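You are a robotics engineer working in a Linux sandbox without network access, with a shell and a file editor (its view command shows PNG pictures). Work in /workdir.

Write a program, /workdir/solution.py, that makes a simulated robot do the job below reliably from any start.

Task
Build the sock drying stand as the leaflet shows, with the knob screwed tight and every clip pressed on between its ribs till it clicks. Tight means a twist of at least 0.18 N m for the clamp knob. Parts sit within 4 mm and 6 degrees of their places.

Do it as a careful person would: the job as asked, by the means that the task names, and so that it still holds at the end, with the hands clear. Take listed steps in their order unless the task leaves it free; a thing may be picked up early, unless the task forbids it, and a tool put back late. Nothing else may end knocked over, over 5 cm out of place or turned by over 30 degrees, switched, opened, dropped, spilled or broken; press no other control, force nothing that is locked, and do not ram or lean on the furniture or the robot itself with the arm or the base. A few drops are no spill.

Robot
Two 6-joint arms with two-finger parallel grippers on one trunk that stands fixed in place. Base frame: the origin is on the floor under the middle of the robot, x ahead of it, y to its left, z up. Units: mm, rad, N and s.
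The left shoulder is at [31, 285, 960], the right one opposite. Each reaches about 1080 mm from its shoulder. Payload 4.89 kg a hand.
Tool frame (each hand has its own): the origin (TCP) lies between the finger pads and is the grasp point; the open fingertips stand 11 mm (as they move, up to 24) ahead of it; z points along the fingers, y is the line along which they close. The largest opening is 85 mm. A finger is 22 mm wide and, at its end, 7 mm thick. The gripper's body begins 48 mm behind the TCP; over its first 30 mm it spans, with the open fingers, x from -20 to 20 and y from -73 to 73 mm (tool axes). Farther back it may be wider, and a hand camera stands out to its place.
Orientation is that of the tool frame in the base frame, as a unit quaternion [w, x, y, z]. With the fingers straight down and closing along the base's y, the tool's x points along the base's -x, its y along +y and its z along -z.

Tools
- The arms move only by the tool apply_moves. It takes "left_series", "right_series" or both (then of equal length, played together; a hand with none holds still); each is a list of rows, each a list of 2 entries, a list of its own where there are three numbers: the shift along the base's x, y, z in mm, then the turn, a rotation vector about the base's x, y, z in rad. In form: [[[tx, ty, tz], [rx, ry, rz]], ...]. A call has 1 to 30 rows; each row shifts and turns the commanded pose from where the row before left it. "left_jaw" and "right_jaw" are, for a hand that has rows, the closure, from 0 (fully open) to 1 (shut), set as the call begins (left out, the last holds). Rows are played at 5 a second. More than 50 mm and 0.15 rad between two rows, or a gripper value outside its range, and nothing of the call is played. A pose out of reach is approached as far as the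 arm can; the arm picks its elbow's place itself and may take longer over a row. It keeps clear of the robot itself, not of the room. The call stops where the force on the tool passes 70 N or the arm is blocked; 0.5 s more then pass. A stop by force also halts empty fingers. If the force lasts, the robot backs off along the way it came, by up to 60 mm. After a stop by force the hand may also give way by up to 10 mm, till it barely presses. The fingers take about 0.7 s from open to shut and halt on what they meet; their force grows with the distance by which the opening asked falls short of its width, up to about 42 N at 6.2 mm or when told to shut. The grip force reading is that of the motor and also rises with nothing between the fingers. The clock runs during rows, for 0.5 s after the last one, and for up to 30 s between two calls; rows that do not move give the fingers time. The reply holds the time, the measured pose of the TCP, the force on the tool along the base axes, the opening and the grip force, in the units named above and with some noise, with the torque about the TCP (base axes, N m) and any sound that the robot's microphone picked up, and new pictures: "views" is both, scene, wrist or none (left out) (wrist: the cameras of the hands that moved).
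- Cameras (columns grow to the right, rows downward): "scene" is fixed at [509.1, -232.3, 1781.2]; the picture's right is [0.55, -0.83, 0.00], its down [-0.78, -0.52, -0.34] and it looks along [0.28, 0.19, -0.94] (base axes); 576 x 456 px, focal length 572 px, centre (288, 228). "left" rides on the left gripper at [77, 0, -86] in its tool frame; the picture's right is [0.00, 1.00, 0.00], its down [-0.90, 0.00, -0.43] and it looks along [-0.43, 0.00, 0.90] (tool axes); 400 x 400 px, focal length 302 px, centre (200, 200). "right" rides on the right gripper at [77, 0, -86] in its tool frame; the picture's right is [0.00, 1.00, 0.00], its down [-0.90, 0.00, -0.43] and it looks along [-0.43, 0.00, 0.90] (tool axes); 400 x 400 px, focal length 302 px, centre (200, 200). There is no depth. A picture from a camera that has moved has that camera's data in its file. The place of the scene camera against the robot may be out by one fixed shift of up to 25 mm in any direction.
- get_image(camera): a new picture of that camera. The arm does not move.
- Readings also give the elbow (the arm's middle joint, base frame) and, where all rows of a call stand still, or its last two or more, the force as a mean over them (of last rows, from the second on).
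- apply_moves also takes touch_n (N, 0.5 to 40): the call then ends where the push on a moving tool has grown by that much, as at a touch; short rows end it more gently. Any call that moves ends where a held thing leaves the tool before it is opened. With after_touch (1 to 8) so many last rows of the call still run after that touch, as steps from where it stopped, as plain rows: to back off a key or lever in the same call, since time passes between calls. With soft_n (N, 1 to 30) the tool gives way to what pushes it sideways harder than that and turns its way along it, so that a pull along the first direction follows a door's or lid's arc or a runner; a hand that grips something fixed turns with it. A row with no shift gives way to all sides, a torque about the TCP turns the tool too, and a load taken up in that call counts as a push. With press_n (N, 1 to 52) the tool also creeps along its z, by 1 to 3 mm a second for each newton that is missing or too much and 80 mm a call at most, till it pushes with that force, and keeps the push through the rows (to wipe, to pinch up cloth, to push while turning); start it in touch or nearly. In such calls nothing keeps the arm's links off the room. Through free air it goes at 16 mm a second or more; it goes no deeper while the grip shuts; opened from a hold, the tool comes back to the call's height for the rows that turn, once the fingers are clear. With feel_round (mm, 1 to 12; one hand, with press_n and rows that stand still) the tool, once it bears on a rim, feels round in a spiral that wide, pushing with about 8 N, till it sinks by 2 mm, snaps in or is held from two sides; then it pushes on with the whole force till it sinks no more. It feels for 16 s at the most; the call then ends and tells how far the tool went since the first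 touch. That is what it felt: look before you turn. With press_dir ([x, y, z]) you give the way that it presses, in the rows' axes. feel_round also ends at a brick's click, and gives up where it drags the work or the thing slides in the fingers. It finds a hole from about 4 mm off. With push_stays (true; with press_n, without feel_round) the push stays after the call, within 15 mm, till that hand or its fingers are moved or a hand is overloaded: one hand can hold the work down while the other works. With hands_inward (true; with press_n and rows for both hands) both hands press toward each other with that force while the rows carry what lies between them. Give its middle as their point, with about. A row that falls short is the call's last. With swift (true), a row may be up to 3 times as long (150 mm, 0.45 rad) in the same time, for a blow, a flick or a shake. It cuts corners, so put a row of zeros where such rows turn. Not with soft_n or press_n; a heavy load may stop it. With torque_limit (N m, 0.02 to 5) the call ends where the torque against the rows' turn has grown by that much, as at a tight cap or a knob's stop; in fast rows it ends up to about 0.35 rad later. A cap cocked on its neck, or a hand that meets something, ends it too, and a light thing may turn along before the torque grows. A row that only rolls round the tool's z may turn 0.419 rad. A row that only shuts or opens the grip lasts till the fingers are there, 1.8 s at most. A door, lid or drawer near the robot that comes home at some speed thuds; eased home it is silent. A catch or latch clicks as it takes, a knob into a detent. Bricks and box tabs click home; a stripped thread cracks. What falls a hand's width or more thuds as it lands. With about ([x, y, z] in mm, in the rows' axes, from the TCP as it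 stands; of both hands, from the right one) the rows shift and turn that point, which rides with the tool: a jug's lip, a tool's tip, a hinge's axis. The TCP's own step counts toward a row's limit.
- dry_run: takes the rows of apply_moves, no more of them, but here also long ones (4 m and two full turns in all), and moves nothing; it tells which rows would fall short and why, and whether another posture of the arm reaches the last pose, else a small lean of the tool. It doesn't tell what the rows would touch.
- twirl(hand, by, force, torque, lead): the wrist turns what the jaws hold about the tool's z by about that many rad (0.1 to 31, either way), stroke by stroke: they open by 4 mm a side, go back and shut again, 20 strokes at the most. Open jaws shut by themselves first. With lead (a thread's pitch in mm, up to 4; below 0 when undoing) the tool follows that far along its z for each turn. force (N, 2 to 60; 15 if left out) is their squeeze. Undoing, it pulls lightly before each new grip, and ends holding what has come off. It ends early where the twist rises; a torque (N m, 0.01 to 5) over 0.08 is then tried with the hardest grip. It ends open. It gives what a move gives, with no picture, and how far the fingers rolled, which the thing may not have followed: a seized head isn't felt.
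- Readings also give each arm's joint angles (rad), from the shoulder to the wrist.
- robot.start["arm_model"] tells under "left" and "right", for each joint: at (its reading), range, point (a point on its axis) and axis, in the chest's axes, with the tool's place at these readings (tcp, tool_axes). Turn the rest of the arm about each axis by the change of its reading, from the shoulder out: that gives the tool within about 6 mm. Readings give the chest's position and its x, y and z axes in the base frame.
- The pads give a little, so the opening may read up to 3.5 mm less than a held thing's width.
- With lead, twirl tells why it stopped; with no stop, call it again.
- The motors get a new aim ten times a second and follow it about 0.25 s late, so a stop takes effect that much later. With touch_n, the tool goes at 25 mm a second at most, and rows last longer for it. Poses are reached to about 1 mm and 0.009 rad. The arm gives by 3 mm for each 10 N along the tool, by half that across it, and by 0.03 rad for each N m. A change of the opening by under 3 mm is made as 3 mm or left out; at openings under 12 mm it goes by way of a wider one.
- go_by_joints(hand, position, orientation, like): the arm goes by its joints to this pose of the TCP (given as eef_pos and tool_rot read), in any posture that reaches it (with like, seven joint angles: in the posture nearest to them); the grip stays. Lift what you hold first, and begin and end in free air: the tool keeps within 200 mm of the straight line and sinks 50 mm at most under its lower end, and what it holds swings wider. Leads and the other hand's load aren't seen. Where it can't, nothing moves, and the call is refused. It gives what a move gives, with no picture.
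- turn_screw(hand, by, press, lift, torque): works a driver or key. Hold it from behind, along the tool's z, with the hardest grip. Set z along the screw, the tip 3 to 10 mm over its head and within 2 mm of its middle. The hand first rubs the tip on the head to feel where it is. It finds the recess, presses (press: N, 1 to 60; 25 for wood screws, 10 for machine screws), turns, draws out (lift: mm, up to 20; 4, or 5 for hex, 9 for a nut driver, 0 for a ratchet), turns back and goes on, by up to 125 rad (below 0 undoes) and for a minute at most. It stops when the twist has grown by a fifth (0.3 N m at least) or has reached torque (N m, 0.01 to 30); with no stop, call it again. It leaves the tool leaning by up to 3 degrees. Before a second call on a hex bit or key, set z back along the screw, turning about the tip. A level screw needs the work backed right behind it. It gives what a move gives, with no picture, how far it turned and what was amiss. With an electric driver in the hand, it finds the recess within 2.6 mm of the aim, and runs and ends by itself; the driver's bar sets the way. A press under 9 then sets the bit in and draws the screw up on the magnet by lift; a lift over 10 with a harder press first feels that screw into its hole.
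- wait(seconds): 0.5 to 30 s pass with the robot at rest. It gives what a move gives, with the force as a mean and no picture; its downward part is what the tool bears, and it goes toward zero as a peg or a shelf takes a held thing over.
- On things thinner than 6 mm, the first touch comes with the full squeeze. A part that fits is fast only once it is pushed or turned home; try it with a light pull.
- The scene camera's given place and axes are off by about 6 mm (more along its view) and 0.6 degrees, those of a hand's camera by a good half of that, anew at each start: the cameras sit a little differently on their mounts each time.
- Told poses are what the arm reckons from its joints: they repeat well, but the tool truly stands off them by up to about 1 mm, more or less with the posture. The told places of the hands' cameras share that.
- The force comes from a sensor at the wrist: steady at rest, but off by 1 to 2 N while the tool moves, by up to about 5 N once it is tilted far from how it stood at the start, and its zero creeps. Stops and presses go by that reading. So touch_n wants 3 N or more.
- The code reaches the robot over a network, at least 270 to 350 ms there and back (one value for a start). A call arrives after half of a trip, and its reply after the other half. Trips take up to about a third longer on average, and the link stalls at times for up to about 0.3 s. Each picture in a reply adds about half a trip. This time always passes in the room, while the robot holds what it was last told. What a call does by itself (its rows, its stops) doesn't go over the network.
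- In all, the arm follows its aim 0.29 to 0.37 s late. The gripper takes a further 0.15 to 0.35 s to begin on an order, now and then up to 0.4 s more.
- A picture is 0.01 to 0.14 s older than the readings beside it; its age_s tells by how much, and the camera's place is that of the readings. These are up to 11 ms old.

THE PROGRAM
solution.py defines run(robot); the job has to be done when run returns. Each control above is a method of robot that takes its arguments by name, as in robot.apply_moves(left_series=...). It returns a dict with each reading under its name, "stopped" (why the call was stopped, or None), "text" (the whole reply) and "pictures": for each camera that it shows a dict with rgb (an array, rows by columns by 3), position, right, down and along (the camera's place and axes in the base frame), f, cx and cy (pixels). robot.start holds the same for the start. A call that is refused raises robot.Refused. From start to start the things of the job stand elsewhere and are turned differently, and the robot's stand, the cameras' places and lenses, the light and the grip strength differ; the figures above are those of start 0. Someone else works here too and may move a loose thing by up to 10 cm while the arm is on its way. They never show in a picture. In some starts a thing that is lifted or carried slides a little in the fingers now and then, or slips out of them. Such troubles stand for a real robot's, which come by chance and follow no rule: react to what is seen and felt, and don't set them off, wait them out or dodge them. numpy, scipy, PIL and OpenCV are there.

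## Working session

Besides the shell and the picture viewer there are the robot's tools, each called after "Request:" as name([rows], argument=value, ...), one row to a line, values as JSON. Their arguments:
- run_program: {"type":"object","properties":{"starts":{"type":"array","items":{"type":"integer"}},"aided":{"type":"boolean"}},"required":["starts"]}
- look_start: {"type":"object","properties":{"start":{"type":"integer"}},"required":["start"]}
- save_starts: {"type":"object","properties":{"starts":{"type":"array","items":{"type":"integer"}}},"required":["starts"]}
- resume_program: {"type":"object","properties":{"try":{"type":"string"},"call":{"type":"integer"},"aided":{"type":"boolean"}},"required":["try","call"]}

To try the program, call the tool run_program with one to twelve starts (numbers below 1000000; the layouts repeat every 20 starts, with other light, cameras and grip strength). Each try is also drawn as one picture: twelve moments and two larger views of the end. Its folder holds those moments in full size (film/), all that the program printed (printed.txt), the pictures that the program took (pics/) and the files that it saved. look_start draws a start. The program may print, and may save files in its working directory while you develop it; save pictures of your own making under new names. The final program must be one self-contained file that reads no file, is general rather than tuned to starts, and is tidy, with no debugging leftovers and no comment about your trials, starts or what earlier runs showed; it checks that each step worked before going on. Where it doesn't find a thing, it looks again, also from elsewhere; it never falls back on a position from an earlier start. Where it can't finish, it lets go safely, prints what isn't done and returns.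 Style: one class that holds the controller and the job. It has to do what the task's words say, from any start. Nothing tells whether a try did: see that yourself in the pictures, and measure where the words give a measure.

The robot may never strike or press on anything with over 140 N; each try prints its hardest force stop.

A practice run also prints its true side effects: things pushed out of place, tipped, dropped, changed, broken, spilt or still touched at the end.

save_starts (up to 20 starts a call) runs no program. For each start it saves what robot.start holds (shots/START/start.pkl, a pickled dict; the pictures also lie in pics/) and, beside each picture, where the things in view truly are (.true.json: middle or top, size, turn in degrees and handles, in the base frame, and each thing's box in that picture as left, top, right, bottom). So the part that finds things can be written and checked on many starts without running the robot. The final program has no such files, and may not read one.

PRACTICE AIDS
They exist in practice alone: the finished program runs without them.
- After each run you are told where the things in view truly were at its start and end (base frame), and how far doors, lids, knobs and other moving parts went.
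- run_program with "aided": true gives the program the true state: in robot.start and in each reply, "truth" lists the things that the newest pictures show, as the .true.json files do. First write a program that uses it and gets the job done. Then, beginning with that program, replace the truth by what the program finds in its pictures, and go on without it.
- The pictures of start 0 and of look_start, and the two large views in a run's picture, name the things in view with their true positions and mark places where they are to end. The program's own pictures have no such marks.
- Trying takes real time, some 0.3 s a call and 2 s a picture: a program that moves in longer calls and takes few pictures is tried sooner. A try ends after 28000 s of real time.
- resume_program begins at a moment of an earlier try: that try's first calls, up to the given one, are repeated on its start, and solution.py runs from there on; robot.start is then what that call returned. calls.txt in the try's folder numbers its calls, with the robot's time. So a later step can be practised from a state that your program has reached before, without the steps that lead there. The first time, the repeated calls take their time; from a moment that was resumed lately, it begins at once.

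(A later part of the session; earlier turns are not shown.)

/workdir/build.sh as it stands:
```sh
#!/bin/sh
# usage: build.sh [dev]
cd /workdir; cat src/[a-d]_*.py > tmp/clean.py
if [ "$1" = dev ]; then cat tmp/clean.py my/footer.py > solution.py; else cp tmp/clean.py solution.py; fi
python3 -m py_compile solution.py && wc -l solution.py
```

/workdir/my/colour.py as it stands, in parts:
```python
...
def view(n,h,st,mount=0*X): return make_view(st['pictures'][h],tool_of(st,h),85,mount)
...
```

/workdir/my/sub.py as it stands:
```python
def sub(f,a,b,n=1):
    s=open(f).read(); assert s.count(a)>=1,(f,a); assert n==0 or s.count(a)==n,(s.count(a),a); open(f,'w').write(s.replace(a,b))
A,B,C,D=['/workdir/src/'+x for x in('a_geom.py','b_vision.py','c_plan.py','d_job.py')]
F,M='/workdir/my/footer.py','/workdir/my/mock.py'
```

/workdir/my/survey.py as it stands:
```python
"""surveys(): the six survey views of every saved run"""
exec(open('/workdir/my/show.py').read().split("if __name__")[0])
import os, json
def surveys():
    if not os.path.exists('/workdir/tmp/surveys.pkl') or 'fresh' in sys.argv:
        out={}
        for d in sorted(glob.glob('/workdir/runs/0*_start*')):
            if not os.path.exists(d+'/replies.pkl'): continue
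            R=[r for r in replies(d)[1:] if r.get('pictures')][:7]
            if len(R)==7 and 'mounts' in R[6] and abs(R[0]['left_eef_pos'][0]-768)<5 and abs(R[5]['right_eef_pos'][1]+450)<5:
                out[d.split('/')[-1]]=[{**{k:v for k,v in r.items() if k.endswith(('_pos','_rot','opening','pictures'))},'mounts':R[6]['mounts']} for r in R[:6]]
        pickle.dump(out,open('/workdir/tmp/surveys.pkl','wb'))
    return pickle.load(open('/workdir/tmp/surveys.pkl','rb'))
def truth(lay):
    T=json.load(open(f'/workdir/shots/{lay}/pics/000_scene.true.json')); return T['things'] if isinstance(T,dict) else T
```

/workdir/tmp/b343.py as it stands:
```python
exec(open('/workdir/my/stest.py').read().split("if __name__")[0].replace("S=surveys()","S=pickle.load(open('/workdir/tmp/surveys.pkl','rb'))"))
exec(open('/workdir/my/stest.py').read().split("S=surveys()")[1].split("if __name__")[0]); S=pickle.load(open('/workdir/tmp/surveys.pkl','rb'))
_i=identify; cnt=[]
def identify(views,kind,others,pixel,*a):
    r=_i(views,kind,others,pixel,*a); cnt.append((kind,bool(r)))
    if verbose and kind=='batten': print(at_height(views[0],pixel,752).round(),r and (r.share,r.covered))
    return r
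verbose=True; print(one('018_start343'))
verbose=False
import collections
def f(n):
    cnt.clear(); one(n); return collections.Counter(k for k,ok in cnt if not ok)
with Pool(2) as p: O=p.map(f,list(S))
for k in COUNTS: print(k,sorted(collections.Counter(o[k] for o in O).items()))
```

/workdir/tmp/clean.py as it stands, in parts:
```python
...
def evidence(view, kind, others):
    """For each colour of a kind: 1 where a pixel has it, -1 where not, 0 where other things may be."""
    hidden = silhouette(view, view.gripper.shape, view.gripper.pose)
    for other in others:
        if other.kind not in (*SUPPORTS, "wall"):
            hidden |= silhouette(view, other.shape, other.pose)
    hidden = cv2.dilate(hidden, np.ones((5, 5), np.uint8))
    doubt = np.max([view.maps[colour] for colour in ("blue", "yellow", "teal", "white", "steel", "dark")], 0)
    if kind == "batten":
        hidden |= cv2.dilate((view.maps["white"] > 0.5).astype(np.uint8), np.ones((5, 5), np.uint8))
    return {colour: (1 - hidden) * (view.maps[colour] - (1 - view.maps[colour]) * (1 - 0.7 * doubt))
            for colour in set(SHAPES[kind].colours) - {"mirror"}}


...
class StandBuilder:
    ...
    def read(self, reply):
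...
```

```bash
cd /workdir && export OPENBLAS_NUM_THREADS=1; python - <<'E'
exec(open('/workdir/my/sub.py').read())
sub(B,'''    hidden = cv2.dilate(hidden, np.ones((5, 5), np.uint8))
    doubt = np.max([view.maps[colour] for colour in ("blue", "yellow", "teal", "white", "steel", "dark")], 0)
    if kind == "batten":
        hidden |= cv2.dilate((view.maps["white"] > 0.5).astype(np.uint8), np.ones((5, 5), np.uint8))
    return {colour: (1 - hidden) * (view.maps[colour]''','''    weight = 1 - cv2.dilate(hidden, np.ones((5, 5), np.uint8)).astype(np.float32)
    doubt = np.max([view.maps[colour] for colour in ("blue", "yellow", "teal", "white", "steel", "dark")], 0)
    if kind == "batten":    # white arms may lie across it
        weight[cv2.dilate(view.maps["white"], np.ones((5, 5), np.uint8)) > 0.5] *= 0.01
    return {colour: weight * (view.maps[colour]''')
E
./build.sh dev; python tmp/b343.py 2>&1 | tail -n 20 | cut -c1-200;  python my/stest.py > tmp/s_after.txt 2>&1; grep "MISS\|YAW\|Error" tmp/s_after.txt | sed 's/area.*batten/batten/' | cut -c1-200; grep -o "minshare[0-9.]*" tmp/s_after.txt | sort -V | head -n 6 | tr '\n' ' ';  grep "worst[5-9]" tmp/s_after.txt | cut -c1-150
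```

```text
2115 solution.py
[944. 429. 752.] (np.float64(0.6571877095647723), np.float64(22097.487124485604))
018_start343 lay3 n18 area [ 684. -490.] [1055.  528.] batten[np.float64(469.0)] worst5.3 minshare0.66 8s 
foot [(0, 60)]
batten [(0, 60)]
hub [(0, 60)]
pole [(0, 60)]
knob [(0, 60)]
arm [(0, 27), (1, 15), (2, 15), (3, 1), (4, 1), (5, 1)]
blue [(0, 60)]
yellow [(0, 49), (1, 2), (2, 7), (3, 1), (4, 1)]
minshare0.53 minshare0.59 minshare0.59 minshare0.63 minshare0.64 minshare0.64 009_start101 lay1 n18 area [ 634. -493.] [1135.  453.] batten[np.float64(357.0)] worst7.4 minshare0.71 10s 
016_start300 lay0 n18 area [ 650. -465.] [1109.  421.] batten[np.float64(361.0)] worst5.5 minshare0.75 8s 
017_start329 lay9 n18 area [ 644. -295.] [1013.  590.] batten[np.float64(513.0)] worst5.2 minshare0.77 8s 
018_start340 lay0 n18 area [ 652. -464.] [1109.  426.] batten[np.float64(365.0)] worst5.1 minshare0.76 8s 
018_start343 lay3 n18 area [ 684. -490.] [1055.  528.] batten[np.float64(469.0)] worst5.3 minshare0.66 9s 
```

```bash
cd /workdir && grep -n "^DROP\|^RESUME\|^TMAX" solution.py; rm -rf tmp/src_021; cp -r src tmp/src_021
```

```text
2010:TMAX = 2600
2011:DROP = 0.0 if 'Mock' in globals() else 0.0
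2012:RESUME = None
```

Request:
run_program(starts=[352,353,354,355,356,357,358,359,360,361,363,366], aided=true)

```text
start 352: the program ran to its end; ended at 871 s after 280 calls; force stops 0; side effects: none; picture: runs/021_start352/film.png
truly, at the start (base frame, mm): stand foot middle [740.0, -21.0, 762.0], turned 79.0 degrees; square pole middle [698.0, 390.0, 753.0], turned 91.0 degrees; arm hub middle [957.0, 5.0, 752.0], turned -23.0 degrees; stand arm middle [875.0, 176.0, 746.0], turned 32.0 degrees; stand arm middle [995.0, 454.0, 746.0], turned -90.0 degrees; stand arm middle [622.0, 350.0, 746.0], turned -76.0 degrees; stand arm middle [780.0, 335.0, 746.0], turned -63.0 degrees; clamp knob middle [735.0, -298.0, 751.0], turned -73.0 degrees; blue sock clip middle [757.0, -196.0, 748.0], turned -54.0 degrees; blue sock clip middle [842.0, -213.0, 748.0], turned -107.0 degrees; blue sock clip middle [818.0, -299.0, 766.0], turned -89.0 degrees; blue sock clip middle [840.0, -399.0, 766.0], turned -113.0 degrees; yellow sock clip middle [934.0, -165.0, 766.0], turned -120.0 degrees; yellow sock clip middle [1001.0, -169.0, 766.0], turned -75.0 degrees; yellow sock clip middle [984.0, -281.0, 748.0], turned -14.0 degrees; yellow sock clip middle [954.0, -382.0, 766.0], turned -110.0 degrees
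truly, at the end (base frame, mm): stand foot middle [715.0, -46.0, 762.0], turned 76.0 degrees; square pole middle [715.0, -47.0, 867.0], turned 166.0 degrees; arm hub middle [715.0, -46.0, 942.0], turned -14.0 degrees; stand arm middle [735.0, 33.0, 952.0], turned 76.0 degrees; stand arm middle [635.0, -27.0, 952.0], turned 166.0 degrees; stand arm middle [695.0, -126.0, 952.0], turned -104.0 degrees; stand arm middle [794.0, -67.0, 952.0], turned -14.0 degrees; clamp knob middle [715.0, -47.0, 979.0], turned -71.0 degrees; blue sock clip middle [732.0, 23.0, 946.0], turned -104.0 degrees; blue sock clip middle [645.0, -29.0, 947.0], turned 167.0 degrees; blue sock clip middle [784.0, -64.0, 946.0], turned -14.0 degrees; blue sock clip middle [697.0, -116.0, 946.0], turned -105.0 degrees; yellow sock clip middle [746.0, 78.0, 946.0], turned -105.0 degrees; yellow sock clip middle [590.0, -16.0, 947.0], turned -13.0 degrees; yellow sock clip middle [839.0, -78.0, 946.0], turned -14.0 degrees; yellow sock clip middle [684.0, -170.0, 946.0], turned -104.0 degrees
0 setbacks; 0 drops; 870s The stand is built. calls 280 cpu 47

start 353: the program ran to its end; ended at 969 s after 290 calls; force stops 0; side effects: none; picture: runs/021_start353/film.png
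truly, at the start (base frame, mm): stand foot middle [821.0, 80.0, 762.0], turned 61.0 degrees; square pole middle [645.0, 308.0, 753.0], turned 84.0 degrees; arm hub middle [763.0, -92.0, 752.0], turned 67.0 degrees; stand arm middle [763.0, 494.0, 746.0], turned -81.0 degrees; stand arm middle [819.0, 325.0, 762.0], turned -90.0 degrees; stand arm middle [864.0, 325.0, 762.0], turned -90.0 degrees; stand arm middle [1018.0, 336.0, 746.0], turned 89.0 degrees; clamp knob middle [726.0, -272.0, 751.0], turned 131.0 degrees; blue sock clip middle [893.0, -87.0, 748.0], turned 65.0 degrees; blue sock clip middle [852.0, -225.0, 766.0], turned -73.0 degrees; blue sock clip middle [846.0, -299.0, 748.0], turned -122.0 degrees; blue sock clip middle [800.0, -396.0, 766.0], turned -69.0 degrees; yellow sock clip middle [922.0, -181.0, 766.0], turned -117.0 degrees; yellow sock clip middle [942.0, -246.0, 766.0], turned -96.0 degrees; yellow sock clip middle [1031.0, -276.0, 766.0], turned -85.0 degrees; yellow sock clip middle [976.0, -368.0, 748.0], turned 7.0 degrees
truly, at the end (base frame, mm): stand foot middle [715.0, -60.0, 762.0], turned 77.0 degrees; square pole middle [715.0, -61.0, 868.0], turned 167.0 degrees; arm hub middle [715.0, -60.0, 942.0], turned 76.0 degrees; stand arm middle [733.0, 19.0, 952.0], turned 77.0 degrees; stand arm middle [794.0, -80.0, 952.0], turned -14.0 degrees; stand arm middle [695.0, -140.0, 952.0], turned -104.0 degrees; stand arm middle [635.0, -41.0, 952.0], turned 166.0 degrees; clamp knob middle [715.0, -61.0, 979.0], turned 106.0 degrees; blue sock clip middle [645.0, -43.0, 946.0], turned 167.0 degrees; blue sock clip middle [731.0, 10.0, 946.0], turned -104.0 degrees; blue sock clip middle [785.0, -78.0, 947.0], turned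 165.0 degrees; blue sock clip middle [697.0, -131.0, 947.0], turned 76.0 degrees; yellow sock clip middle [684.0, -185.0, 947.0], turned -105.0 degrees; yellow sock clip middle [744.0, 64.0, 946.0], turned -104.0 degrees; yellow sock clip middle [839.0, -92.0, 947.0], turned 165.0 degrees; yellow sock clip middle [591.0, -30.0, 946.0], turned -14.0 degrees
4 setbacks; 0 drops; 969s The stand is built. calls 290 cpu 51

start 354: the program ran to its end; ended at 993 s after 332 calls; force stops 0; side effects: none; picture: runs/021_start354/film.png
truly, at the start (base frame, mm): stand foot middle [753.0, -15.0, 762.0], turned 97.0 degrees; square pole middle [701.0, 430.0, 753.0], turned 74.0 degrees; arm hub middle [669.0, -319.0, 752.0], turned -74.0 degrees; stand arm middle [800.0, 205.0, 746.0], turned -33.0 degrees; stand arm middle [878.0, 415.0, 762.0], turned -92.0 degrees; stand arm middle [964.0, 240.0, 746.0], turned -137.0 degrees; stand arm middle [1099.0, 283.0, 746.0], turned 177.0 degrees; clamp knob middle [698.0, -203.0, 751.0], turned 58.0 degrees; blue sock clip middle [948.0, -94.0, 748.0], turned -8.0 degrees; blue sock clip middle [791.0, -234.0, 766.0], turned -121.0 degrees; blue sock clip middle [953.0, -206.0, 766.0], turned -112.0 degrees; blue sock clip middle [741.0, -388.0, 766.0], turned -111.0 degrees; yellow sock clip middle [830.0, -177.0, 766.0], turned -82.0 degrees; yellow sock clip middle [889.0, -231.0, 766.0], turned -83.0 degrees; yellow sock clip middle [1065.0, -274.0, 766.0], turned -101.0 degrees; yellow sock clip middle [927.0, -359.0, 748.0], turned -22.0 degrees
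truly, at the end (base frame, mm): stand foot middle [713.0, -30.0, 762.0], turned 77.0 degrees; square pole middle [713.0, -29.0, 867.0], turned -103.0 degrees; arm hub middle [713.0, -30.0, 942.0], turned -14.0 degrees; stand arm middle [735.0, 49.0, 952.0], turned 74.0 degrees; stand arm middle [693.0, -109.0, 952.0], turned -104.0 degrees; stand arm middle [793.0, -49.0, 952.0], turned -13.0 degrees; stand arm middle [634.0, -9.0, 952.0], turned 166.0 degrees; clamp knob middle [713.0, -29.0, 979.0], turned 110.0 degrees; blue sock clip middle [695.0, -99.0, 946.0], turned -105.0 degrees; blue sock clip middle [732.0, 40.0, 946.0], turned -106.0 degrees; blue sock clip middle [783.0, -46.0, 946.0], turned 167.0 degrees; blue sock clip middle [644.0, -12.0, 947.0], turned -15.0 degrees; yellow sock clip middle [748.0, 94.0, 946.0], turned -106.0 degrees; yellow sock clip middle [682.0, -154.0, 946.0], turned -105.0 degrees; yellow sock clip middle [838.0, -59.0, 946.0], turned 166.0 degrees; yellow sock clip middle [589.0, 2.0, 946.0], turned -15.0 degrees
1 setbacks; 0 drops; 993s The stand is built. calls 332 cpu 41

start 355: the program ran to its end; ended at 754 s after 231 calls; force stops 0; side effects: none; picture: runs/021_start355/film.png
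truly, at the start (base frame, mm): stand foot middle [857.0, -79.0, 762.0], turned -102.0 degrees; square pole middle [680.0, 261.0, 753.0], turned 95.0 degrees; arm hub middle [1017.0, -300.0, 752.0], turned -90.0 degrees; stand arm middle [844.0, 167.0, 746.0], turned -76.0 degrees; stand arm middle [847.0, 324.0, 762.0], turned -84.0 degrees; stand arm middle [891.0, 328.0, 762.0], turned -84.0 degrees; stand arm middle [961.0, 158.0, 746.0], turned 69.0 degrees; clamp knob middle [702.0, -413.0, 751.0], turned -166.0 degrees; blue sock clip middle [844.0, -218.0, 766.0], turned -91.0 degrees; blue sock clip middle [757.0, -271.0, 748.0], turned 149.0 degrees; blue sock clip middle [793.0, -346.0, 766.0], turned -90.0 degrees; blue sock clip middle [812.0, -460.0, 748.0], turned 74.0 degrees; yellow sock clip middle [946.0, -234.0, 766.0], turned -84.0 degrees; yellow sock clip middle [918.0, -275.0, 766.0], turned -105.0 degrees; yellow sock clip middle [911.0, -339.0, 748.0], turned 64.0 degrees; yellow sock clip middle [903.0, -461.0, 748.0], turned 71.0 degrees
truly, at the end (base frame, mm): stand foot middle [736.0, -60.0, 762.0], turned -103.0 degrees; square pole middle [736.0, -60.0, 867.0], turned 167.0 degrees; arm hub middle [736.0, -60.0, 942.0], turned -104.0 degrees; stand arm middle [816.0, -79.0, 952.0], turned -13.0 degrees; stand arm middle [754.0, 20.0, 952.0], turned 77.0 degrees; stand arm middle [717.0, -139.0, 952.0], turned -103.0 degrees; stand arm middle [657.0, -40.0, 952.0], turned 166.0 degrees; clamp knob middle [736.0, -60.0, 979.0], turned -112.0 degrees; blue sock clip middle [752.0, 10.0, 947.0], turned -103.0 degrees; blue sock clip middle [666.0, -42.0, 947.0], turned -14.0 degrees; blue sock clip middle [719.0, -130.0, 946.0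], turned -103.0 degrees; blue sock clip middle [806.0, -76.0, 947.0], turned 166.0 degrees; yellow sock clip middle [764.0, 65.0, 946.0], turned -103.0 degrees; yellow sock clip middle [707.0, -185.0, 946.0], turned -102.0 degrees; yellow sock clip middle [612.0, -29.0, 946.0], turned 167.0 degrees; yellow sock clip middle [861.0, -89.0, 947.0], turned 167.0 degrees
0 setbacks; 0 drops; 754s The stand is built. calls 231 cpu 33

start 356: the program ran to its end; ended at 877 s after 267 calls; force stops 0; side effects: none; picture: runs/021_start356/film.png
truly, at the start (base frame, mm): stand foot middle [768.0, -37.0, 762.0], turned 15.0 degrees; square pole middle [675.0, 254.0, 753.0], turned 86.0 degrees; arm hub middle [665.0, -408.0, 752.0], turned 140.0 degrees; stand arm middle [773.0, 372.0, 762.0], turned -111.0 degrees; stand arm middle [663.0, 471.0, 746.0], turned -111.0 degrees; stand arm middle [984.0, 345.0, 746.0], turned -104.0 degrees; stand arm middle [923.0, 161.0, 746.0], turned 120.0 degrees; clamp knob middle [722.0, -218.0, 751.0], turned -105.0 degrees; blue sock clip middle [933.0, -126.0, 766.0], turned -87.0 degrees; blue sock clip middle [796.0, -207.0, 766.0], turned -78.0 degrees; blue sock clip middle [764.0, -320.0, 766.0], turned -99.0 degrees; blue sock clip middle [806.0, -373.0, 766.0], turned -60.0 degrees; yellow sock clip middle [889.0, -172.0, 766.0], turned -100.0 degrees; yellow sock clip middle [963.0, -239.0, 766.0], turned -110.0 degrees; yellow sock clip middle [884.0, -281.0, 748.0], turned 150.0 degrees; yellow sock clip middle [991.0, -335.0, 748.0], turned -83.0 degrees
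truly, at the end (base frame, mm): stand foot middle [718.0, -46.0, 762.0], turned -14.0 degrees; square pole middle [718.0, -46.0, 867.0], turned 166.0 degrees; arm hub middle [718.0, -46.0, 942.0], turned 166.0 degrees; stand arm middle [697.0, -125.0, 952.0], turned -104.0 degrees; stand arm middle [738.0, 33.0, 952.0], turned 76.0 degrees; stand arm middle [638.0, -26.0, 952.0], turned 166.0 degrees; stand arm middle [797.0, -66.0, 952.0], turned -14.0 degrees; clamp knob middle [718.0, -46.0, 979.0], turned -78.0 degrees; blue sock clip middle [787.0, -64.0, 947.0], turned 166.0 degrees; blue sock clip middle [648.0, -28.0, 947.0], turned -14.0 degrees; blue sock clip middle [700.0, -116.0, 946.0], turned -104.0 degrees; blue sock clip middle [736.0, 23.0, 946.0], turned 75.0 degrees; yellow sock clip middle [686.0, -170.0, 946.0], turned -104.0 degrees; yellow sock clip middle [750.0, 78.0, 946.0], turned -104.0 degrees; yellow sock clip middle [842.0, -77.0, 947.0], turned 165.0 degrees; yellow sock clip middle [593.0, -15.0, 947.0], turned -14.0 degrees
3 setbacks; 0 drops; 877s The stand is built. calls 267 cpu 40

start 357: the program ran to its end; ended at 998 s after 334 calls; force stops 0; side effects: none; picture: runs/021_start357/film.png
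truly, at the start (base frame, mm): stand foot middle [884.0, 171.0, 762.0], turned 23.0 degrees; square pole middle [651.0, 491.0, 753.0], turned 96.0 degrees; arm hub middle [722.0, 124.0, 752.0], turned -88.0 degrees; stand arm middle [777.0, 481.0, 762.0], turned -52.0 degrees; stand arm middle [827.0, 359.0, 746.0], turned -163.0 degrees; stand arm middle [848.0, 536.0, 762.0], turned -52.0 degrees; stand arm middle [884.0, 563.0, 762.0], turned -52.0 degrees; clamp knob middle [762.0, -114.0, 751.0], turned -4.0 degrees; blue sock clip middle [818.0, -51.0, 766.0], turned -89.0 degrees; blue sock clip middle [715.0, -33.0, 766.0], turned -63.0 degrees; blue sock clip middle [734.0, -190.0, 748.0], turned -58.0 degrees; blue sock clip middle [782.0, -254.0, 766.0], turned -71.0 degrees; yellow sock clip middle [881.0, -27.0, 766.0], turned -111.0 degrees; yellow sock clip middle [957.0, -24.0, 766.0], turned -107.0 degrees; yellow sock clip middle [932.0, -131.0, 748.0], turned -171.0 degrees; yellow sock clip middle [1021.0, -144.0, 766.0], turned -66.0 degrees
truly, at the end (base frame, mm): stand foot middle [708.0, -48.0, 762.0], turned -16.0 degrees; arm hub middle [708.0, -48.0, 942.0], turned -107.0 degrees; stand arm middle [730.0, 31.0, 952.0], turned 74.0 degrees; stand arm middle [630.0, -24.0, 952.0], turned 163.0 degrees; stand arm middle [786.0, -72.0, 952.0], turned -17.0 degrees; stand arm middle [684.0, -126.0, 952.0], turned -106.0 degrees; clamp knob middle [708.0, -48.0, 979.0], turned 65.0 degrees; blue sock clip middle [728.0, 22.0, 947.0], turned 75.0 degrees; blue sock clip middle [776.0, -69.0, 946.0], turned -17.0 degrees; blue sock clip middle [687.0, -117.0, 946.0], turned -108.0 degrees; blue sock clip middle [639.0, -27.0, 947.0],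 turned -16.0 degrees; yellow sock clip middle [743.0, 76.0, 947.0], turned -106.0 degrees; yellow sock clip middle [671.0, -170.0, 946.0], turned -106.0 degrees; yellow sock clip middle [830.0, -86.0, 946.0], turned 164.0 degrees; yellow sock clip middle [585.0, -11.0, 946.0], turned 163.0 degrees; wooden batten middle [829.0, 524.0, 752.0], turned -52.0 degrees
3 setbacks; 0 drops; 997s The stand is built. calls 334 cpu 49

start 358: the program ran to its end; ended at 723 s after 234 calls; force stops 0; side effects: none; picture: runs/021_start358/film.png
truly, at the start (base frame, mm): stand foot middle [764.0, 12.0, 762.0], turned -104.0 degrees; square pole middle [678.0, 381.0, 753.0], turned 70.0 degrees; arm hub middle [688.0, -158.0, 752.0], turned -8.0 degrees; stand arm middle [859.0, 189.0, 746.0], turned 156.0 degrees; stand arm middle [825.0, 379.0, 762.0], turned -106.0 degrees; stand arm middle [868.0, 366.0, 762.0], turned -106.0 degrees; stand arm middle [912.0, 354.0, 762.0], turned -106.0 degrees; clamp knob middle [732.0, -294.0, 751.0], turned 104.0 degrees; blue sock clip middle [925.0, -64.0, 766.0], turned -88.0 degrees; blue sock clip middle [883.0, -183.0, 766.0], turned -87.0 degrees; blue sock clip middle [843.0, -263.0, 766.0], turned -71.0 degrees; blue sock clip middle [802.0, -316.0, 766.0], turned -59.0 degrees; yellow sock clip middle [921.0, -132.0, 766.0], turned -111.0 degrees; yellow sock clip middle [1019.0, -211.0, 766.0], turned -87.0 degrees; yellow sock clip middle [1018.0, -302.0, 766.0], turned -55.0 degrees; yellow sock clip middle [795.0, -408.0, 748.0], turned -124.0 degrees
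truly, at the end (base frame, mm): stand foot middle [716.0, -63.0, 762.0], turned -103.0 degrees; square pole middle [716.0, -63.0, 867.0], turned 167.0 degrees; arm hub middle [716.0, -63.0, 942.0], turned -14.0 degrees; stand arm middle [795.0, -83.0, 952.0], turned -14.0 degrees; stand arm middle [636.0, -44.0, 952.0], turned 167.0 degrees; stand arm middle [736.0, 17.0, 952.0], turned 76.0 degrees; stand arm middle [697.0, -142.0, 952.0], turned -103.0 degrees; clamp knob middle [716.0, -63.0, 979.0], turned 155.0 degrees; blue sock clip middle [699.0, -133.0, 946.0], turned -104.0 degrees; blue sock clip middle [734.0, 7.0, 946.0], turned -103.0 degrees; blue sock clip middle [786.0, -80.0, 946.0], turned -14.0 degrees; blue sock clip middle [646.0, -46.0, 947.0], turned -13.0 degrees; yellow sock clip middle [747.0, 61.0, 946.0], turned -104.0 degrees; yellow sock clip middle [840.0, -94.0, 946.0], turned -14.0 degrees; yellow sock clip middle [686.0, -187.0, 946.0], turned -104.0 degrees; yellow sock clip middle [591.0, -33.0, 947.0], turned -12.0 degrees
0 setbacks; 0 drops; 723s The stand is built. calls 234 cpu 33

start 359: the program ran to its end; ended at 736 s after 239 calls; force stops 0; side effects: none; picture: runs/021_start359/film.png
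truly, at the start (base frame, mm): stand foot middle [777.0, 97.0, 762.0], turned -131.0 degrees; square pole middle [665.0, 387.0, 753.0], turned 106.0 degrees; arm hub middle [857.0, -80.0, 752.0], turned 156.0 degrees; stand arm middle [803.0, 514.0, 746.0], turned 171.0 degrees; stand arm middle [850.0, 266.0, 746.0], turned -8.0 degrees; stand arm middle [893.0, 378.0, 762.0], turned -90.0 degrees; stand arm middle [938.0, 378.0, 762.0], turned -90.0 degrees; clamp knob middle [661.0, -199.0, 751.0], turned 57.0 degrees; blue sock clip middle [940.0, -120.0, 766.0], turned -80.0 degrees; blue sock clip middle [826.0, -214.0, 766.0], turned -118.0 degrees; blue sock clip middle [730.0, -308.0, 766.0], turned -73.0 degrees; blue sock clip middle [840.0, -295.0, 766.0], turned -107.0 degrees; yellow sock clip middle [976.0, -186.0, 766.0], turned -65.0 degrees; yellow sock clip middle [908.0, -241.0, 766.0], turned -100.0 degrees; yellow sock clip middle [1047.0, -242.0, 766.0], turned -113.0 degrees; yellow sock clip middle [797.0, -409.0, 766.0], turned -123.0 degrees
truly, at the end (base frame, mm): stand foot middle [715.0, -44.0, 762.0], turned -103.0 degrees; square pole middle [714.0, -44.0, 867.0], turned 167.0 degrees; arm hub middle [714.0, -44.0, 942.0], turned 167.0 degrees; stand arm middle [794.0, -63.0, 952.0], turned -13.0 degrees; stand arm middle [634.0, -27.0, 952.0], turned 168.0 degrees; stand arm middle [733.0, 35.0, 952.0], turned 77.0 degrees; stand arm middle [696.0, -124.0, 952.0], turned -102.0 degrees; clamp knob middle [714.0, -44.0, 979.0], turned 20.0 degrees; blue sock clip middle [784.0, -60.0, 946.0], turned -13.0 degrees; blue sock clip middle [731.0, 26.0, 946.0], turned -103.0 degrees; blue sock clip middle [644.0, -29.0, 947.0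], turned -13.0 degrees; blue sock clip middle [698.0, -114.0, 946.0], turned -103.0 degrees; yellow sock clip middle [589.0, -17.0, 947.0], turned -11.0 degrees; yellow sock clip middle [744.0, 80.0, 946.0], turned -103.0 degrees; yellow sock clip middle [839.0, -73.0, 946.0], turned 167.0 degrees; yellow sock clip middle [686.0, -169.0, 946.0], turned -103.0 degrees
0 setbacks; 0 drops; 736s The stand is built. calls 239 cpu 29

start 360: the program ran to its end; ended at 843 s after 269 calls; force stops 0; side effects: none; picture: runs/021_start360/film.png
truly, at the start (base frame, mm): stand foot middle [884.0, -57.0, 762.0], turned -145.0 degrees; square pole middle [690.0, 296.0, 753.0], turned 89.0 degrees; arm hub middle [685.0, -123.0, 752.0], turned 87.0 degrees; stand arm middle [799.0, 325.0, 762.0], turned -94.0 degrees; stand arm middle [799.0, 145.0, 746.0], turned 54.0 degrees; stand arm middle [1078.0, 207.0, 746.0], turned 80.0 degrees; stand arm middle [998.0, 355.0, 749.0], turned 81.0 degrees; clamp knob middle [674.0, -350.0, 751.0], turned 107.0 degrees; blue sock clip middle [851.0, -239.0, 766.0], turned -65.0 degrees; blue sock clip middle [747.0, -287.0, 766.0], turned -81.0 degrees; blue sock clip middle [752.0, -365.0, 766.0], turned -68.0 degrees; blue sock clip middle [750.0, -435.0, 748.0], turned -6.0 degrees; yellow sock clip middle [922.0, -276.0, 766.0], turned -92.0 degrees; yellow sock clip middle [956.0, -235.0, 766.0], turned -107.0 degrees; yellow sock clip middle [975.0, -344.0, 766.0], turned -67.0 degrees; yellow sock clip middle [925.0, -413.0, 748.0], turned -178.0 degrees
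truly, at the end (base frame, mm): stand foot middle [729.0, -61.0, 762.0], turned -103.0 degrees; square pole middle [729.0, -61.0, 867.0], turned 167.0 degrees; arm hub middle [730.0, -61.0, 942.0], turned 76.0 degrees; stand arm middle [710.0, -141.0, 952.0], turned -104.0 degrees; stand arm middle [749.0, 18.0, 952.0], turned 77.0 degrees; stand arm middle [808.0, -82.0, 952.0], turned -15.0 degrees; stand arm middle [650.0, -41.0, 952.0], turned 166.0 degrees; clamp knob middle [729.0, -61.0, 979.0], turned 152.0 degrees; blue sock clip middle [799.0, -80.0, 946.0], turned -16.0 degrees; blue sock clip middle [712.0, -131.0, 947.0], turned -104.0 degrees; blue sock clip middle [660.0, -43.0, 946.0], turned -13.0 degrees; blue sock clip middle [747.0, 9.0, 946.0], turned -103.0 degrees; yellow sock clip middle [699.0, -186.0, 947.0], turned -104.0 degrees; yellow sock clip middle [759.0, 63.0, 946.0], turned -103.0 degrees; yellow sock clip middle [853.0, -94.0, 946.0], turned -14.0 degrees; yellow sock clip middle [606.0, -30.0, 946.0], turned 165.0 degrees
0 setbacks; 0 drops; 843s The stand is built. calls 269 cpu 40

start 361: the program ran to its end; ended at 936 s after 289 calls; force stops 0; side effects: none; picture: runs/021_start361/film.png
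truly, at the start (base frame, mm): stand foot middle [818.0, -15.0, 762.0], turned 49.0 degrees; square pole middle [672.0, 286.0, 753.0], turned 102.0 degrees; arm hub middle [674.0, -211.0, 752.0], turned -136.0 degrees; stand arm middle [1094.0, 392.0, 746.0], turned -113.0 degrees; stand arm middle [844.0, 317.0, 762.0], turned -94.0 degrees; stand arm middle [738.0, 200.0, 746.0], turned -91.0 degrees; stand arm middle [878.0, 221.0, 746.0], turned 13.0 degrees; clamp knob middle [702.0, -377.0, 751.0], turned 156.0 degrees; blue sock clip middle [823.0, -214.0, 766.0], turned -76.0 degrees; blue sock clip middle [798.0, -296.0, 748.0], turned 114.0 degrees; blue sock clip middle [851.0, -410.0, 766.0], turned -75.0 degrees; blue sock clip middle [850.0, -450.0, 766.0], turned -93.0 degrees; yellow sock clip middle [936.0, -203.0, 766.0], turned -116.0 degrees; yellow sock clip middle [959.0, -293.0, 766.0], turned -94.0 degrees; yellow sock clip middle [867.0, -356.0, 766.0], turned -90.0 degrees; yellow sock clip middle [973.0, -475.0, 766.0], turned -111.0 degrees
truly, at the end (base frame, mm): stand foot middle [717.0, -45.0, 762.0], turned 77.0 degrees; square pole middle [717.0, -45.0, 867.0], turned 167.0 degrees; arm hub middle [717.0, -45.0, 942.0], turned -14.0 degrees; stand arm middle [796.0, -66.0, 952.0], turned -15.0 degrees; stand arm middle [697.0, -125.0, 952.0], turned -104.0 degrees; stand arm middle [738.0, 34.0, 952.0], turned 75.0 degrees; stand arm middle [638.0, -24.0, 952.0], turned 165.0 degrees; clamp knob middle [717.0, -45.0, 979.0], turned 140.0 degrees; blue sock clip middle [787.0, -64.0, 946.0], turned -15.0 degrees; blue sock clip middle [736.0, 24.0, 947.0], turned -104.0 degrees; blue sock clip middle [699.0, -115.0, 947.0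], turned -104.0 degrees; blue sock clip middle [648.0, -26.0, 946.0], turned -15.0 degrees; yellow sock clip middle [594.0, -12.0, 946.0], turned -15.0 degrees; yellow sock clip middle [750.0, 78.0, 946.0], turned -104.0 degrees; yellow sock clip middle [685.0, -170.0, 947.0], turned -104.0 degrees; yellow sock clip middle [841.0, -78.0, 946.0], turned 166.0 degrees
5 setbacks; 0 drops; 935s The stand is built. calls 289 cpu 46

start 363: the program ran to its end; ended at 821 s after 295 calls; force stops 0; side effects: none; picture: runs/021_start363/film.png
truly, at the start (base frame, mm): stand foot middle [851.0, 27.0, 762.0], turned 155.0 degrees; square pole middle [704.0, 412.0, 753.0], turned 98.0 degrees; arm hub middle [852.0, -454.0, 752.0], turned -72.0 degrees; stand arm middle [827.0, 431.0, 762.0], turned -92.0 degrees; stand arm middle [872.0, 430.0, 762.0], turned -92.0 degrees; stand arm middle [973.0, 301.0, 746.0], turned -88.0 degrees; stand arm middle [836.0, 276.0, 746.0], turned 89.0 degrees; clamp knob middle [719.0, -204.0, 751.0], turned -78.0 degrees; blue sock clip middle [814.0, -179.0, 766.0], turned -114.0 degrees; blue sock clip middle [843.0, -232.0, 766.0], turned -123.0 degrees; blue sock clip middle [813.0, -282.0, 766.0], turned -110.0 degrees; blue sock clip middle [908.0, -284.0, 766.0], turned -86.0 degrees; yellow sock clip middle [892.0, -160.0, 766.0], turned -118.0 degrees; yellow sock clip middle [970.0, -216.0, 748.0], turned 112.0 degrees; yellow sock clip middle [1027.0, -306.0, 766.0], turned -56.0 degrees; yellow sock clip middle [913.0, -349.0, 766.0], turned -122.0 degrees
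truly, at the end (base frame, mm): stand foot middle [761.0, -3.0, 762.0], turned 167.0 degrees; square pole middle [761.0, -3.0, 867.0], turned 167.0 degrees; arm hub middle [761.0, -3.0, 942.0], turned -14.0 degrees; stand arm middle [782.0, 77.0, 952.0], turned 75.0 degrees; stand arm middle [741.0, -82.0, 952.0], turned -103.0 degrees; stand arm middle [841.0, -22.0, 952.0], turned -13.0 degrees; stand arm middle [682.0, 18.0, 952.0], turned 165.0 degrees; clamp knob middle [761.0, -3.0, 979.0], turned -19.0 degrees; blue sock clip middle [780.0, 67.0, 946.0], turned -105.0 degrees; blue sock clip middle [744.0, -73.0, 946.0], turned -104.0 degrees; blue sock clip middle [691.0, 16.0, 946.0], turned -14.0 degrees; blue sock clip middle [831.0, -20.0, 947.0], turned -13.0 degrees; yellow sock clip middle [794.0, 121.0, 946.0], turned -105.0 degrees; yellow sock clip middle [886.0, -32.0, 947.0], turned 167.0 degrees; yellow sock clip middle [637.0, 30.0, 946.0], turned -14.0 degrees; yellow sock clip middle [731.0, -127.0, 946.0], turned -103.0 degrees
1 setbacks; 0 drops; 820s The stand is built. calls 295 cpu 35

start 366: the program ran to its end; ended at 810 s after 258 calls; force stops 0; side effects: none; picture: runs/021_start366/film.png
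truly, at the start (base frame, mm): stand foot middle [742.0, 38.0, 762.0], turned -24.0 degrees; square pole middle [700.0, 381.0, 753.0], turned 90.0 degrees; arm hub middle [936.0, -94.0, 752.0], turned -163.0 degrees; stand arm middle [647.0, 335.0, 746.0], turned -96.0 degrees; stand arm middle [917.0, 277.0, 746.0], turned -93.0 degrees; stand arm middle [855.0, 390.0, 762.0], turned -77.0 degrees; stand arm middle [899.0, 400.0, 762.0], turned -77.0 degrees; clamp knob middle [756.0, -268.0, 751.0], turned -71.0 degrees; blue sock clip middle [781.0, -164.0, 766.0], turned -89.0 degrees; blue sock clip middle [855.0, -220.0, 766.0], turned -96.0 degrees; blue sock clip middle [842.0, -283.0, 748.0], turned 150.0 degrees; blue sock clip middle [805.0, -402.0, 748.0], turned 49.0 degrees; yellow sock clip middle [935.0, -160.0, 766.0], turned -99.0 degrees; yellow sock clip middle [950.0, -234.0, 748.0], turned -161.0 degrees; yellow sock clip middle [918.0, -309.0, 766.0], turned -86.0 degrees; yellow sock clip middle [1040.0, -358.0, 766.0], turned -125.0 degrees
truly, at the end (base frame, mm): stand foot middle [714.0, -61.0, 762.0], turned -13.0 degrees; square pole middle [714.0, -61.0, 867.0], turned 167.0 degrees; arm hub middle [714.0, -61.0, 942.0], turned 166.0 degrees; stand arm middle [635.0, -41.0, 952.0], turned 165.0 degrees; stand arm middle [794.0, -80.0, 952.0], turned -13.0 degrees; stand arm middle [694.0, -140.0, 952.0], turned -104.0 degrees; stand arm middle [735.0, 18.0, 952.0], turned 75.0 degrees; clamp knob middle [714.0, -61.0, 979.0], turned -28.0 degrees; blue sock clip middle [732.0, 8.0, 946.0], turned -105.0 degrees; blue sock clip middle [697.0, -131.0, 946.0], turned -103.0 degrees; blue sock clip middle [784.0, -78.0, 947.0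], turned 167.0 degrees; blue sock clip middle [644.0, -43.0, 946.0], turned 167.0 degrees; yellow sock clip middle [839.0, -91.0, 947.0], turned 167.0 degrees; yellow sock clip middle [683.0, -185.0, 946.0], turned 76.0 degrees; yellow sock clip middle [590.0, -29.0, 946.0], turned -14.0 degrees; yellow sock clip middle [747.0, 63.0, 946.0], turned -105.0 degrees
3 setbacks; 0 drops; 810s The stand is built. calls 258 cpu 45
```

```bash
cd /workdir && ls runs | tail -20 && grep -H Setback runs/021_*/log.txt | cut -c1-220 | head -40
```

```text
018_start346
018_start347
018_start348
018_start349
018_start350
018_start351
019_start348
020_start346
021_start352
021_start353
021_start354
021_start355
021_start356
021_start357
021_start358
021_start359
021_start360
021_start361
021_start363
021_start366
runs/021_start353/log.txt:!! Setback: the arm slipped out of the hand.
runs/021_start353/log.txt:!! Setback: the arm slipped out of the hand.
runs/021_start353/log.txt:!! Setback: the fingers did not get the arm.
runs/021_start353/log.txt:!! Setback: the blue slipped out of the hand.
runs/021_start354/log.txt:!! Setback: the knob does not go into its seat.
runs/021_start356/log.txt:!! Setback: the hub is not where it was.
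runs/021_start356/log.txt:!! Setback: the arm slipped out of the hand.
runs/021_start356/log.txt:!! Setback: the knob slipped out of the hand.
runs/021_start357/log.txt:!! Setback: the hub slipped out of the hand.
runs/021_start357/log.txt:!! Setback: the arm sits askew in the hand.
runs/021_start357/log.txt:!! Setback: the yellow slipped out of the hand.
runs/021_start361/log.txt:!! Setback: the hub is not where it was.
runs/021_start361/log.txt:!! Setback: the hub slipped out of the hand.
runs/021_start361/log.txt:!! Setback: the arm slipped out of the hand.
runs/021_start361/log.txt:!! Setback: the arm slipped out of the hand.
runs/021_start361/log.txt:!! Setback: the blue slipped out of the hand.
runs/021_start363/log.txt:!! Setback: the fingers did not get the knob.
runs/021_start366/log.txt:!! Setback: the knob slipped out of the hand.
runs/021_start366/log.txt:!! Setback: the fingers did not get the yellow.
runs/021_start366/log.txt:!! Setback: the yellow slipped out of the hand.
```

```bash
cd /workdir && cat tmp/k2.py && python tmp/k2.py 021 2>&1 | cut -c1-220 | head -40; wc -l src/*.py; cat build.sh
```

```text
import pickle,sys,glob,re,numpy as np
def load(d):
    f=open(d+'/replies.pkl','rb'); out=[pickle.load(f)]
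    while 1:
        try: out.append(pickle.load(f))
        except EOFError: return out
for d in sorted(glob.glob(f'runs/{sys.argv[1]}_start*')):
    rs=load(d); L=open(d+'/log.txt').read().split('\n')
    try: i=next(k for k,l in enumerate(L) if l.startswith('tighten'))
    except StopIteration: continue
    n0=int(next(re.match(r'\s+#(\d+)',l).group(1) for l in L[i:] if re.match(r'\s+#(\d+)',l)))
    n1=next(n for n in range(n0,len(rs)) if rs[n].get('pictures'))
    nb=next(n for n in range(n0,0,-1) if rs[n].get('pictures'))
    def yaws(r):
        T=r['truth']; T=T['things'] if isinstance(T,dict) else T
        return [t['yaw'] for k in ('pole','knob') for t in T if k in t['name']]
    h='left' if 'left_series' in rs[n1]['args'] else 'right'
    tot=0; out=[]
    for n in range(n0+1,n1):
        r=rs[n]
        if r[h+'_opening']<45:
            dq=(r[h+'_joint angles'][-1]-rs[n-1][h+'_joint angles'][-1])*(1 if h=='right' else -1); tot+=dq
            if tot>34.3 and abs(dq)>.03: out.append(f"{tot:.1f}:{r[h+'_wrist_torque'][2]:.2f}{'S' if r['stopped'] else ''}{'/F%.0f'%r[h+'_contact_force'][2] if abs(r[h+'_contact_force'][2])>2.5 else ''}")
    print(d[5:],'g',round(rs[n1-2][h+'_grasp_force']),yaws(rs[nb]),yaws(rs[n1]),' '.join(out))
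021_start352 g 29 [167.0, -58.0] [166.0, -72.0] 36.2:0.01 36.5:0.03 36.7:0.04 37.0:0.03 37.2:0.03 37.5:0.06 37.6:0.11 37.8:0.12 37.9:0.23 38.0:0.30
021_start353 g 42 [167.0, 121.0] [166.0, 106.0] 36.2:0.05 36.5:0.02/F3 36.7:0.03/F6 37.0:0.03/F5 37.2:0.03/F6 37.5:0.04/F7 37.8:0.18/F6 37.9:0.24/F6 38.0:0.33/F6
021_start354 g 33 [-103.0, 122.0] [-106.0, 108.0] 36.2:0.04 36.5:0.04 36.7:0.03/F4 37.0:0.05/F6 37.3:0.03/F6 37.5:0.05/F6 37.8:0.14/F8 37.9:0.21/F8 38.0:0.16/F7 38.2:0.15/F6 38.3:0.18 38.4:0.32
021_start355 g 26 [167.0, -103.0] [166.0, -114.0] 36.2:0.03/F3 36.5:0.04 36.7:0.03/F4 37.0:0.03/F4 37.2:0.03/F6 37.5:0.02/F6 37.8:0.07/F6 37.9:0.05/F5 38.2:0.20/F6 38.3:0.27/F6
021_start356 g 30 [166.0, -59.0] [164.0, -80.0] 36.2:0.05 36.5:0.05 36.7:0.04 37.0:0.03 37.2:0.01 37.5:0.04 37.8:0.18 37.9:0.25 38.0:0.17 38.1:0.17 38.3:0.00 38.5:0.38
021_start357 g 38 [167.0, 76.0] [164.0, 64.0] 36.2:0.02/F4 36.5:0.03/F4 36.7:0.03/F4 37.0:0.03/F6 37.3:0.03/F5 37.5:0.02/F5 37.8:0.12/F5 37.9:0.24/F5 38.0:0.29/F6
021_start358 g 40 [167.0, 167.0] [166.0, 154.0] 36.2:0.03/F3 36.5:0.04/F3 36.7:0.03/F3 37.0:0.03/F3 37.3:0.04/F3 37.5:0.05/F3 37.8:0.11 37.9:0.19 38.0:0.29
021_start359 g 30 [167.0, 33.0] [166.0, 18.0] 36.2:0.04 36.5:0.03 36.7:0.00 37.0:0.03 37.2:0.02 37.5:0.04 37.8:0.12 37.9:0.25 38.0:0.30
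021_start360 g 28 [167.0, 166.0] [166.0, 151.0] 36.2:0.03/F3 36.5:0.03/F3 36.7:0.04/F3 37.0:0.03/F3 37.3:0.04/F3 37.5:0.04/F5 37.8:0.11/F5 37.9:0.14/F5 38.0:0.05/F3 38.3:0.23/F3 38.4:0.33/F3
021_start361 g 39 [167.0, 155.0] [165.0, 138.0] 36.2:0.04/F3 36.5:0.06 36.7:0.04/F5 37.0:0.05/F5 37.2:0.05/F7 37.5:0.08/F7 37.6:0.14/F7 37.8:0.20/F7 37.9:0.25/F8 38.0:0.37/F8
021_start363 g 25 [167.0, -13.0] [166.0, -22.0] 36.2:0.02 36.5:-0.01 36.7:0.02 37.0:0.02 37.2:0.01 37.5:0.03 37.8:0.13 37.9:0.21 38.0:0.22
021_start366 g 20 [167.0, -16.0] [165.0, -29.0] 36.2:0.01/F4 36.5:0.03/F5 36.7:0.03/F7 37.0:0.03/F9 37.2:0.03/F9 37.5:0.04/F10 37.6:0.07/F10 37.8:0.09/F13 37.9:0.18/F12 38.0:0.11/F9 38.2:0.02/F5 38.4:0.33
   213 src/a_geom.py
   477 src/b_vision.py
   362 src/c_plan.py
   951 src/d_job.py
  2003 total
#!/bin/sh
# usage: build.sh [dev]
cd /workdir; cat src/[a-d]_*.py > tmp/clean.py
if [ "$1" = dev ]; then cat tmp/clean.py my/footer.py > solution.py; else cp tmp/clean.py solution.py; fi
python3 -m py_compile solution.py && wc -l solution.py
```

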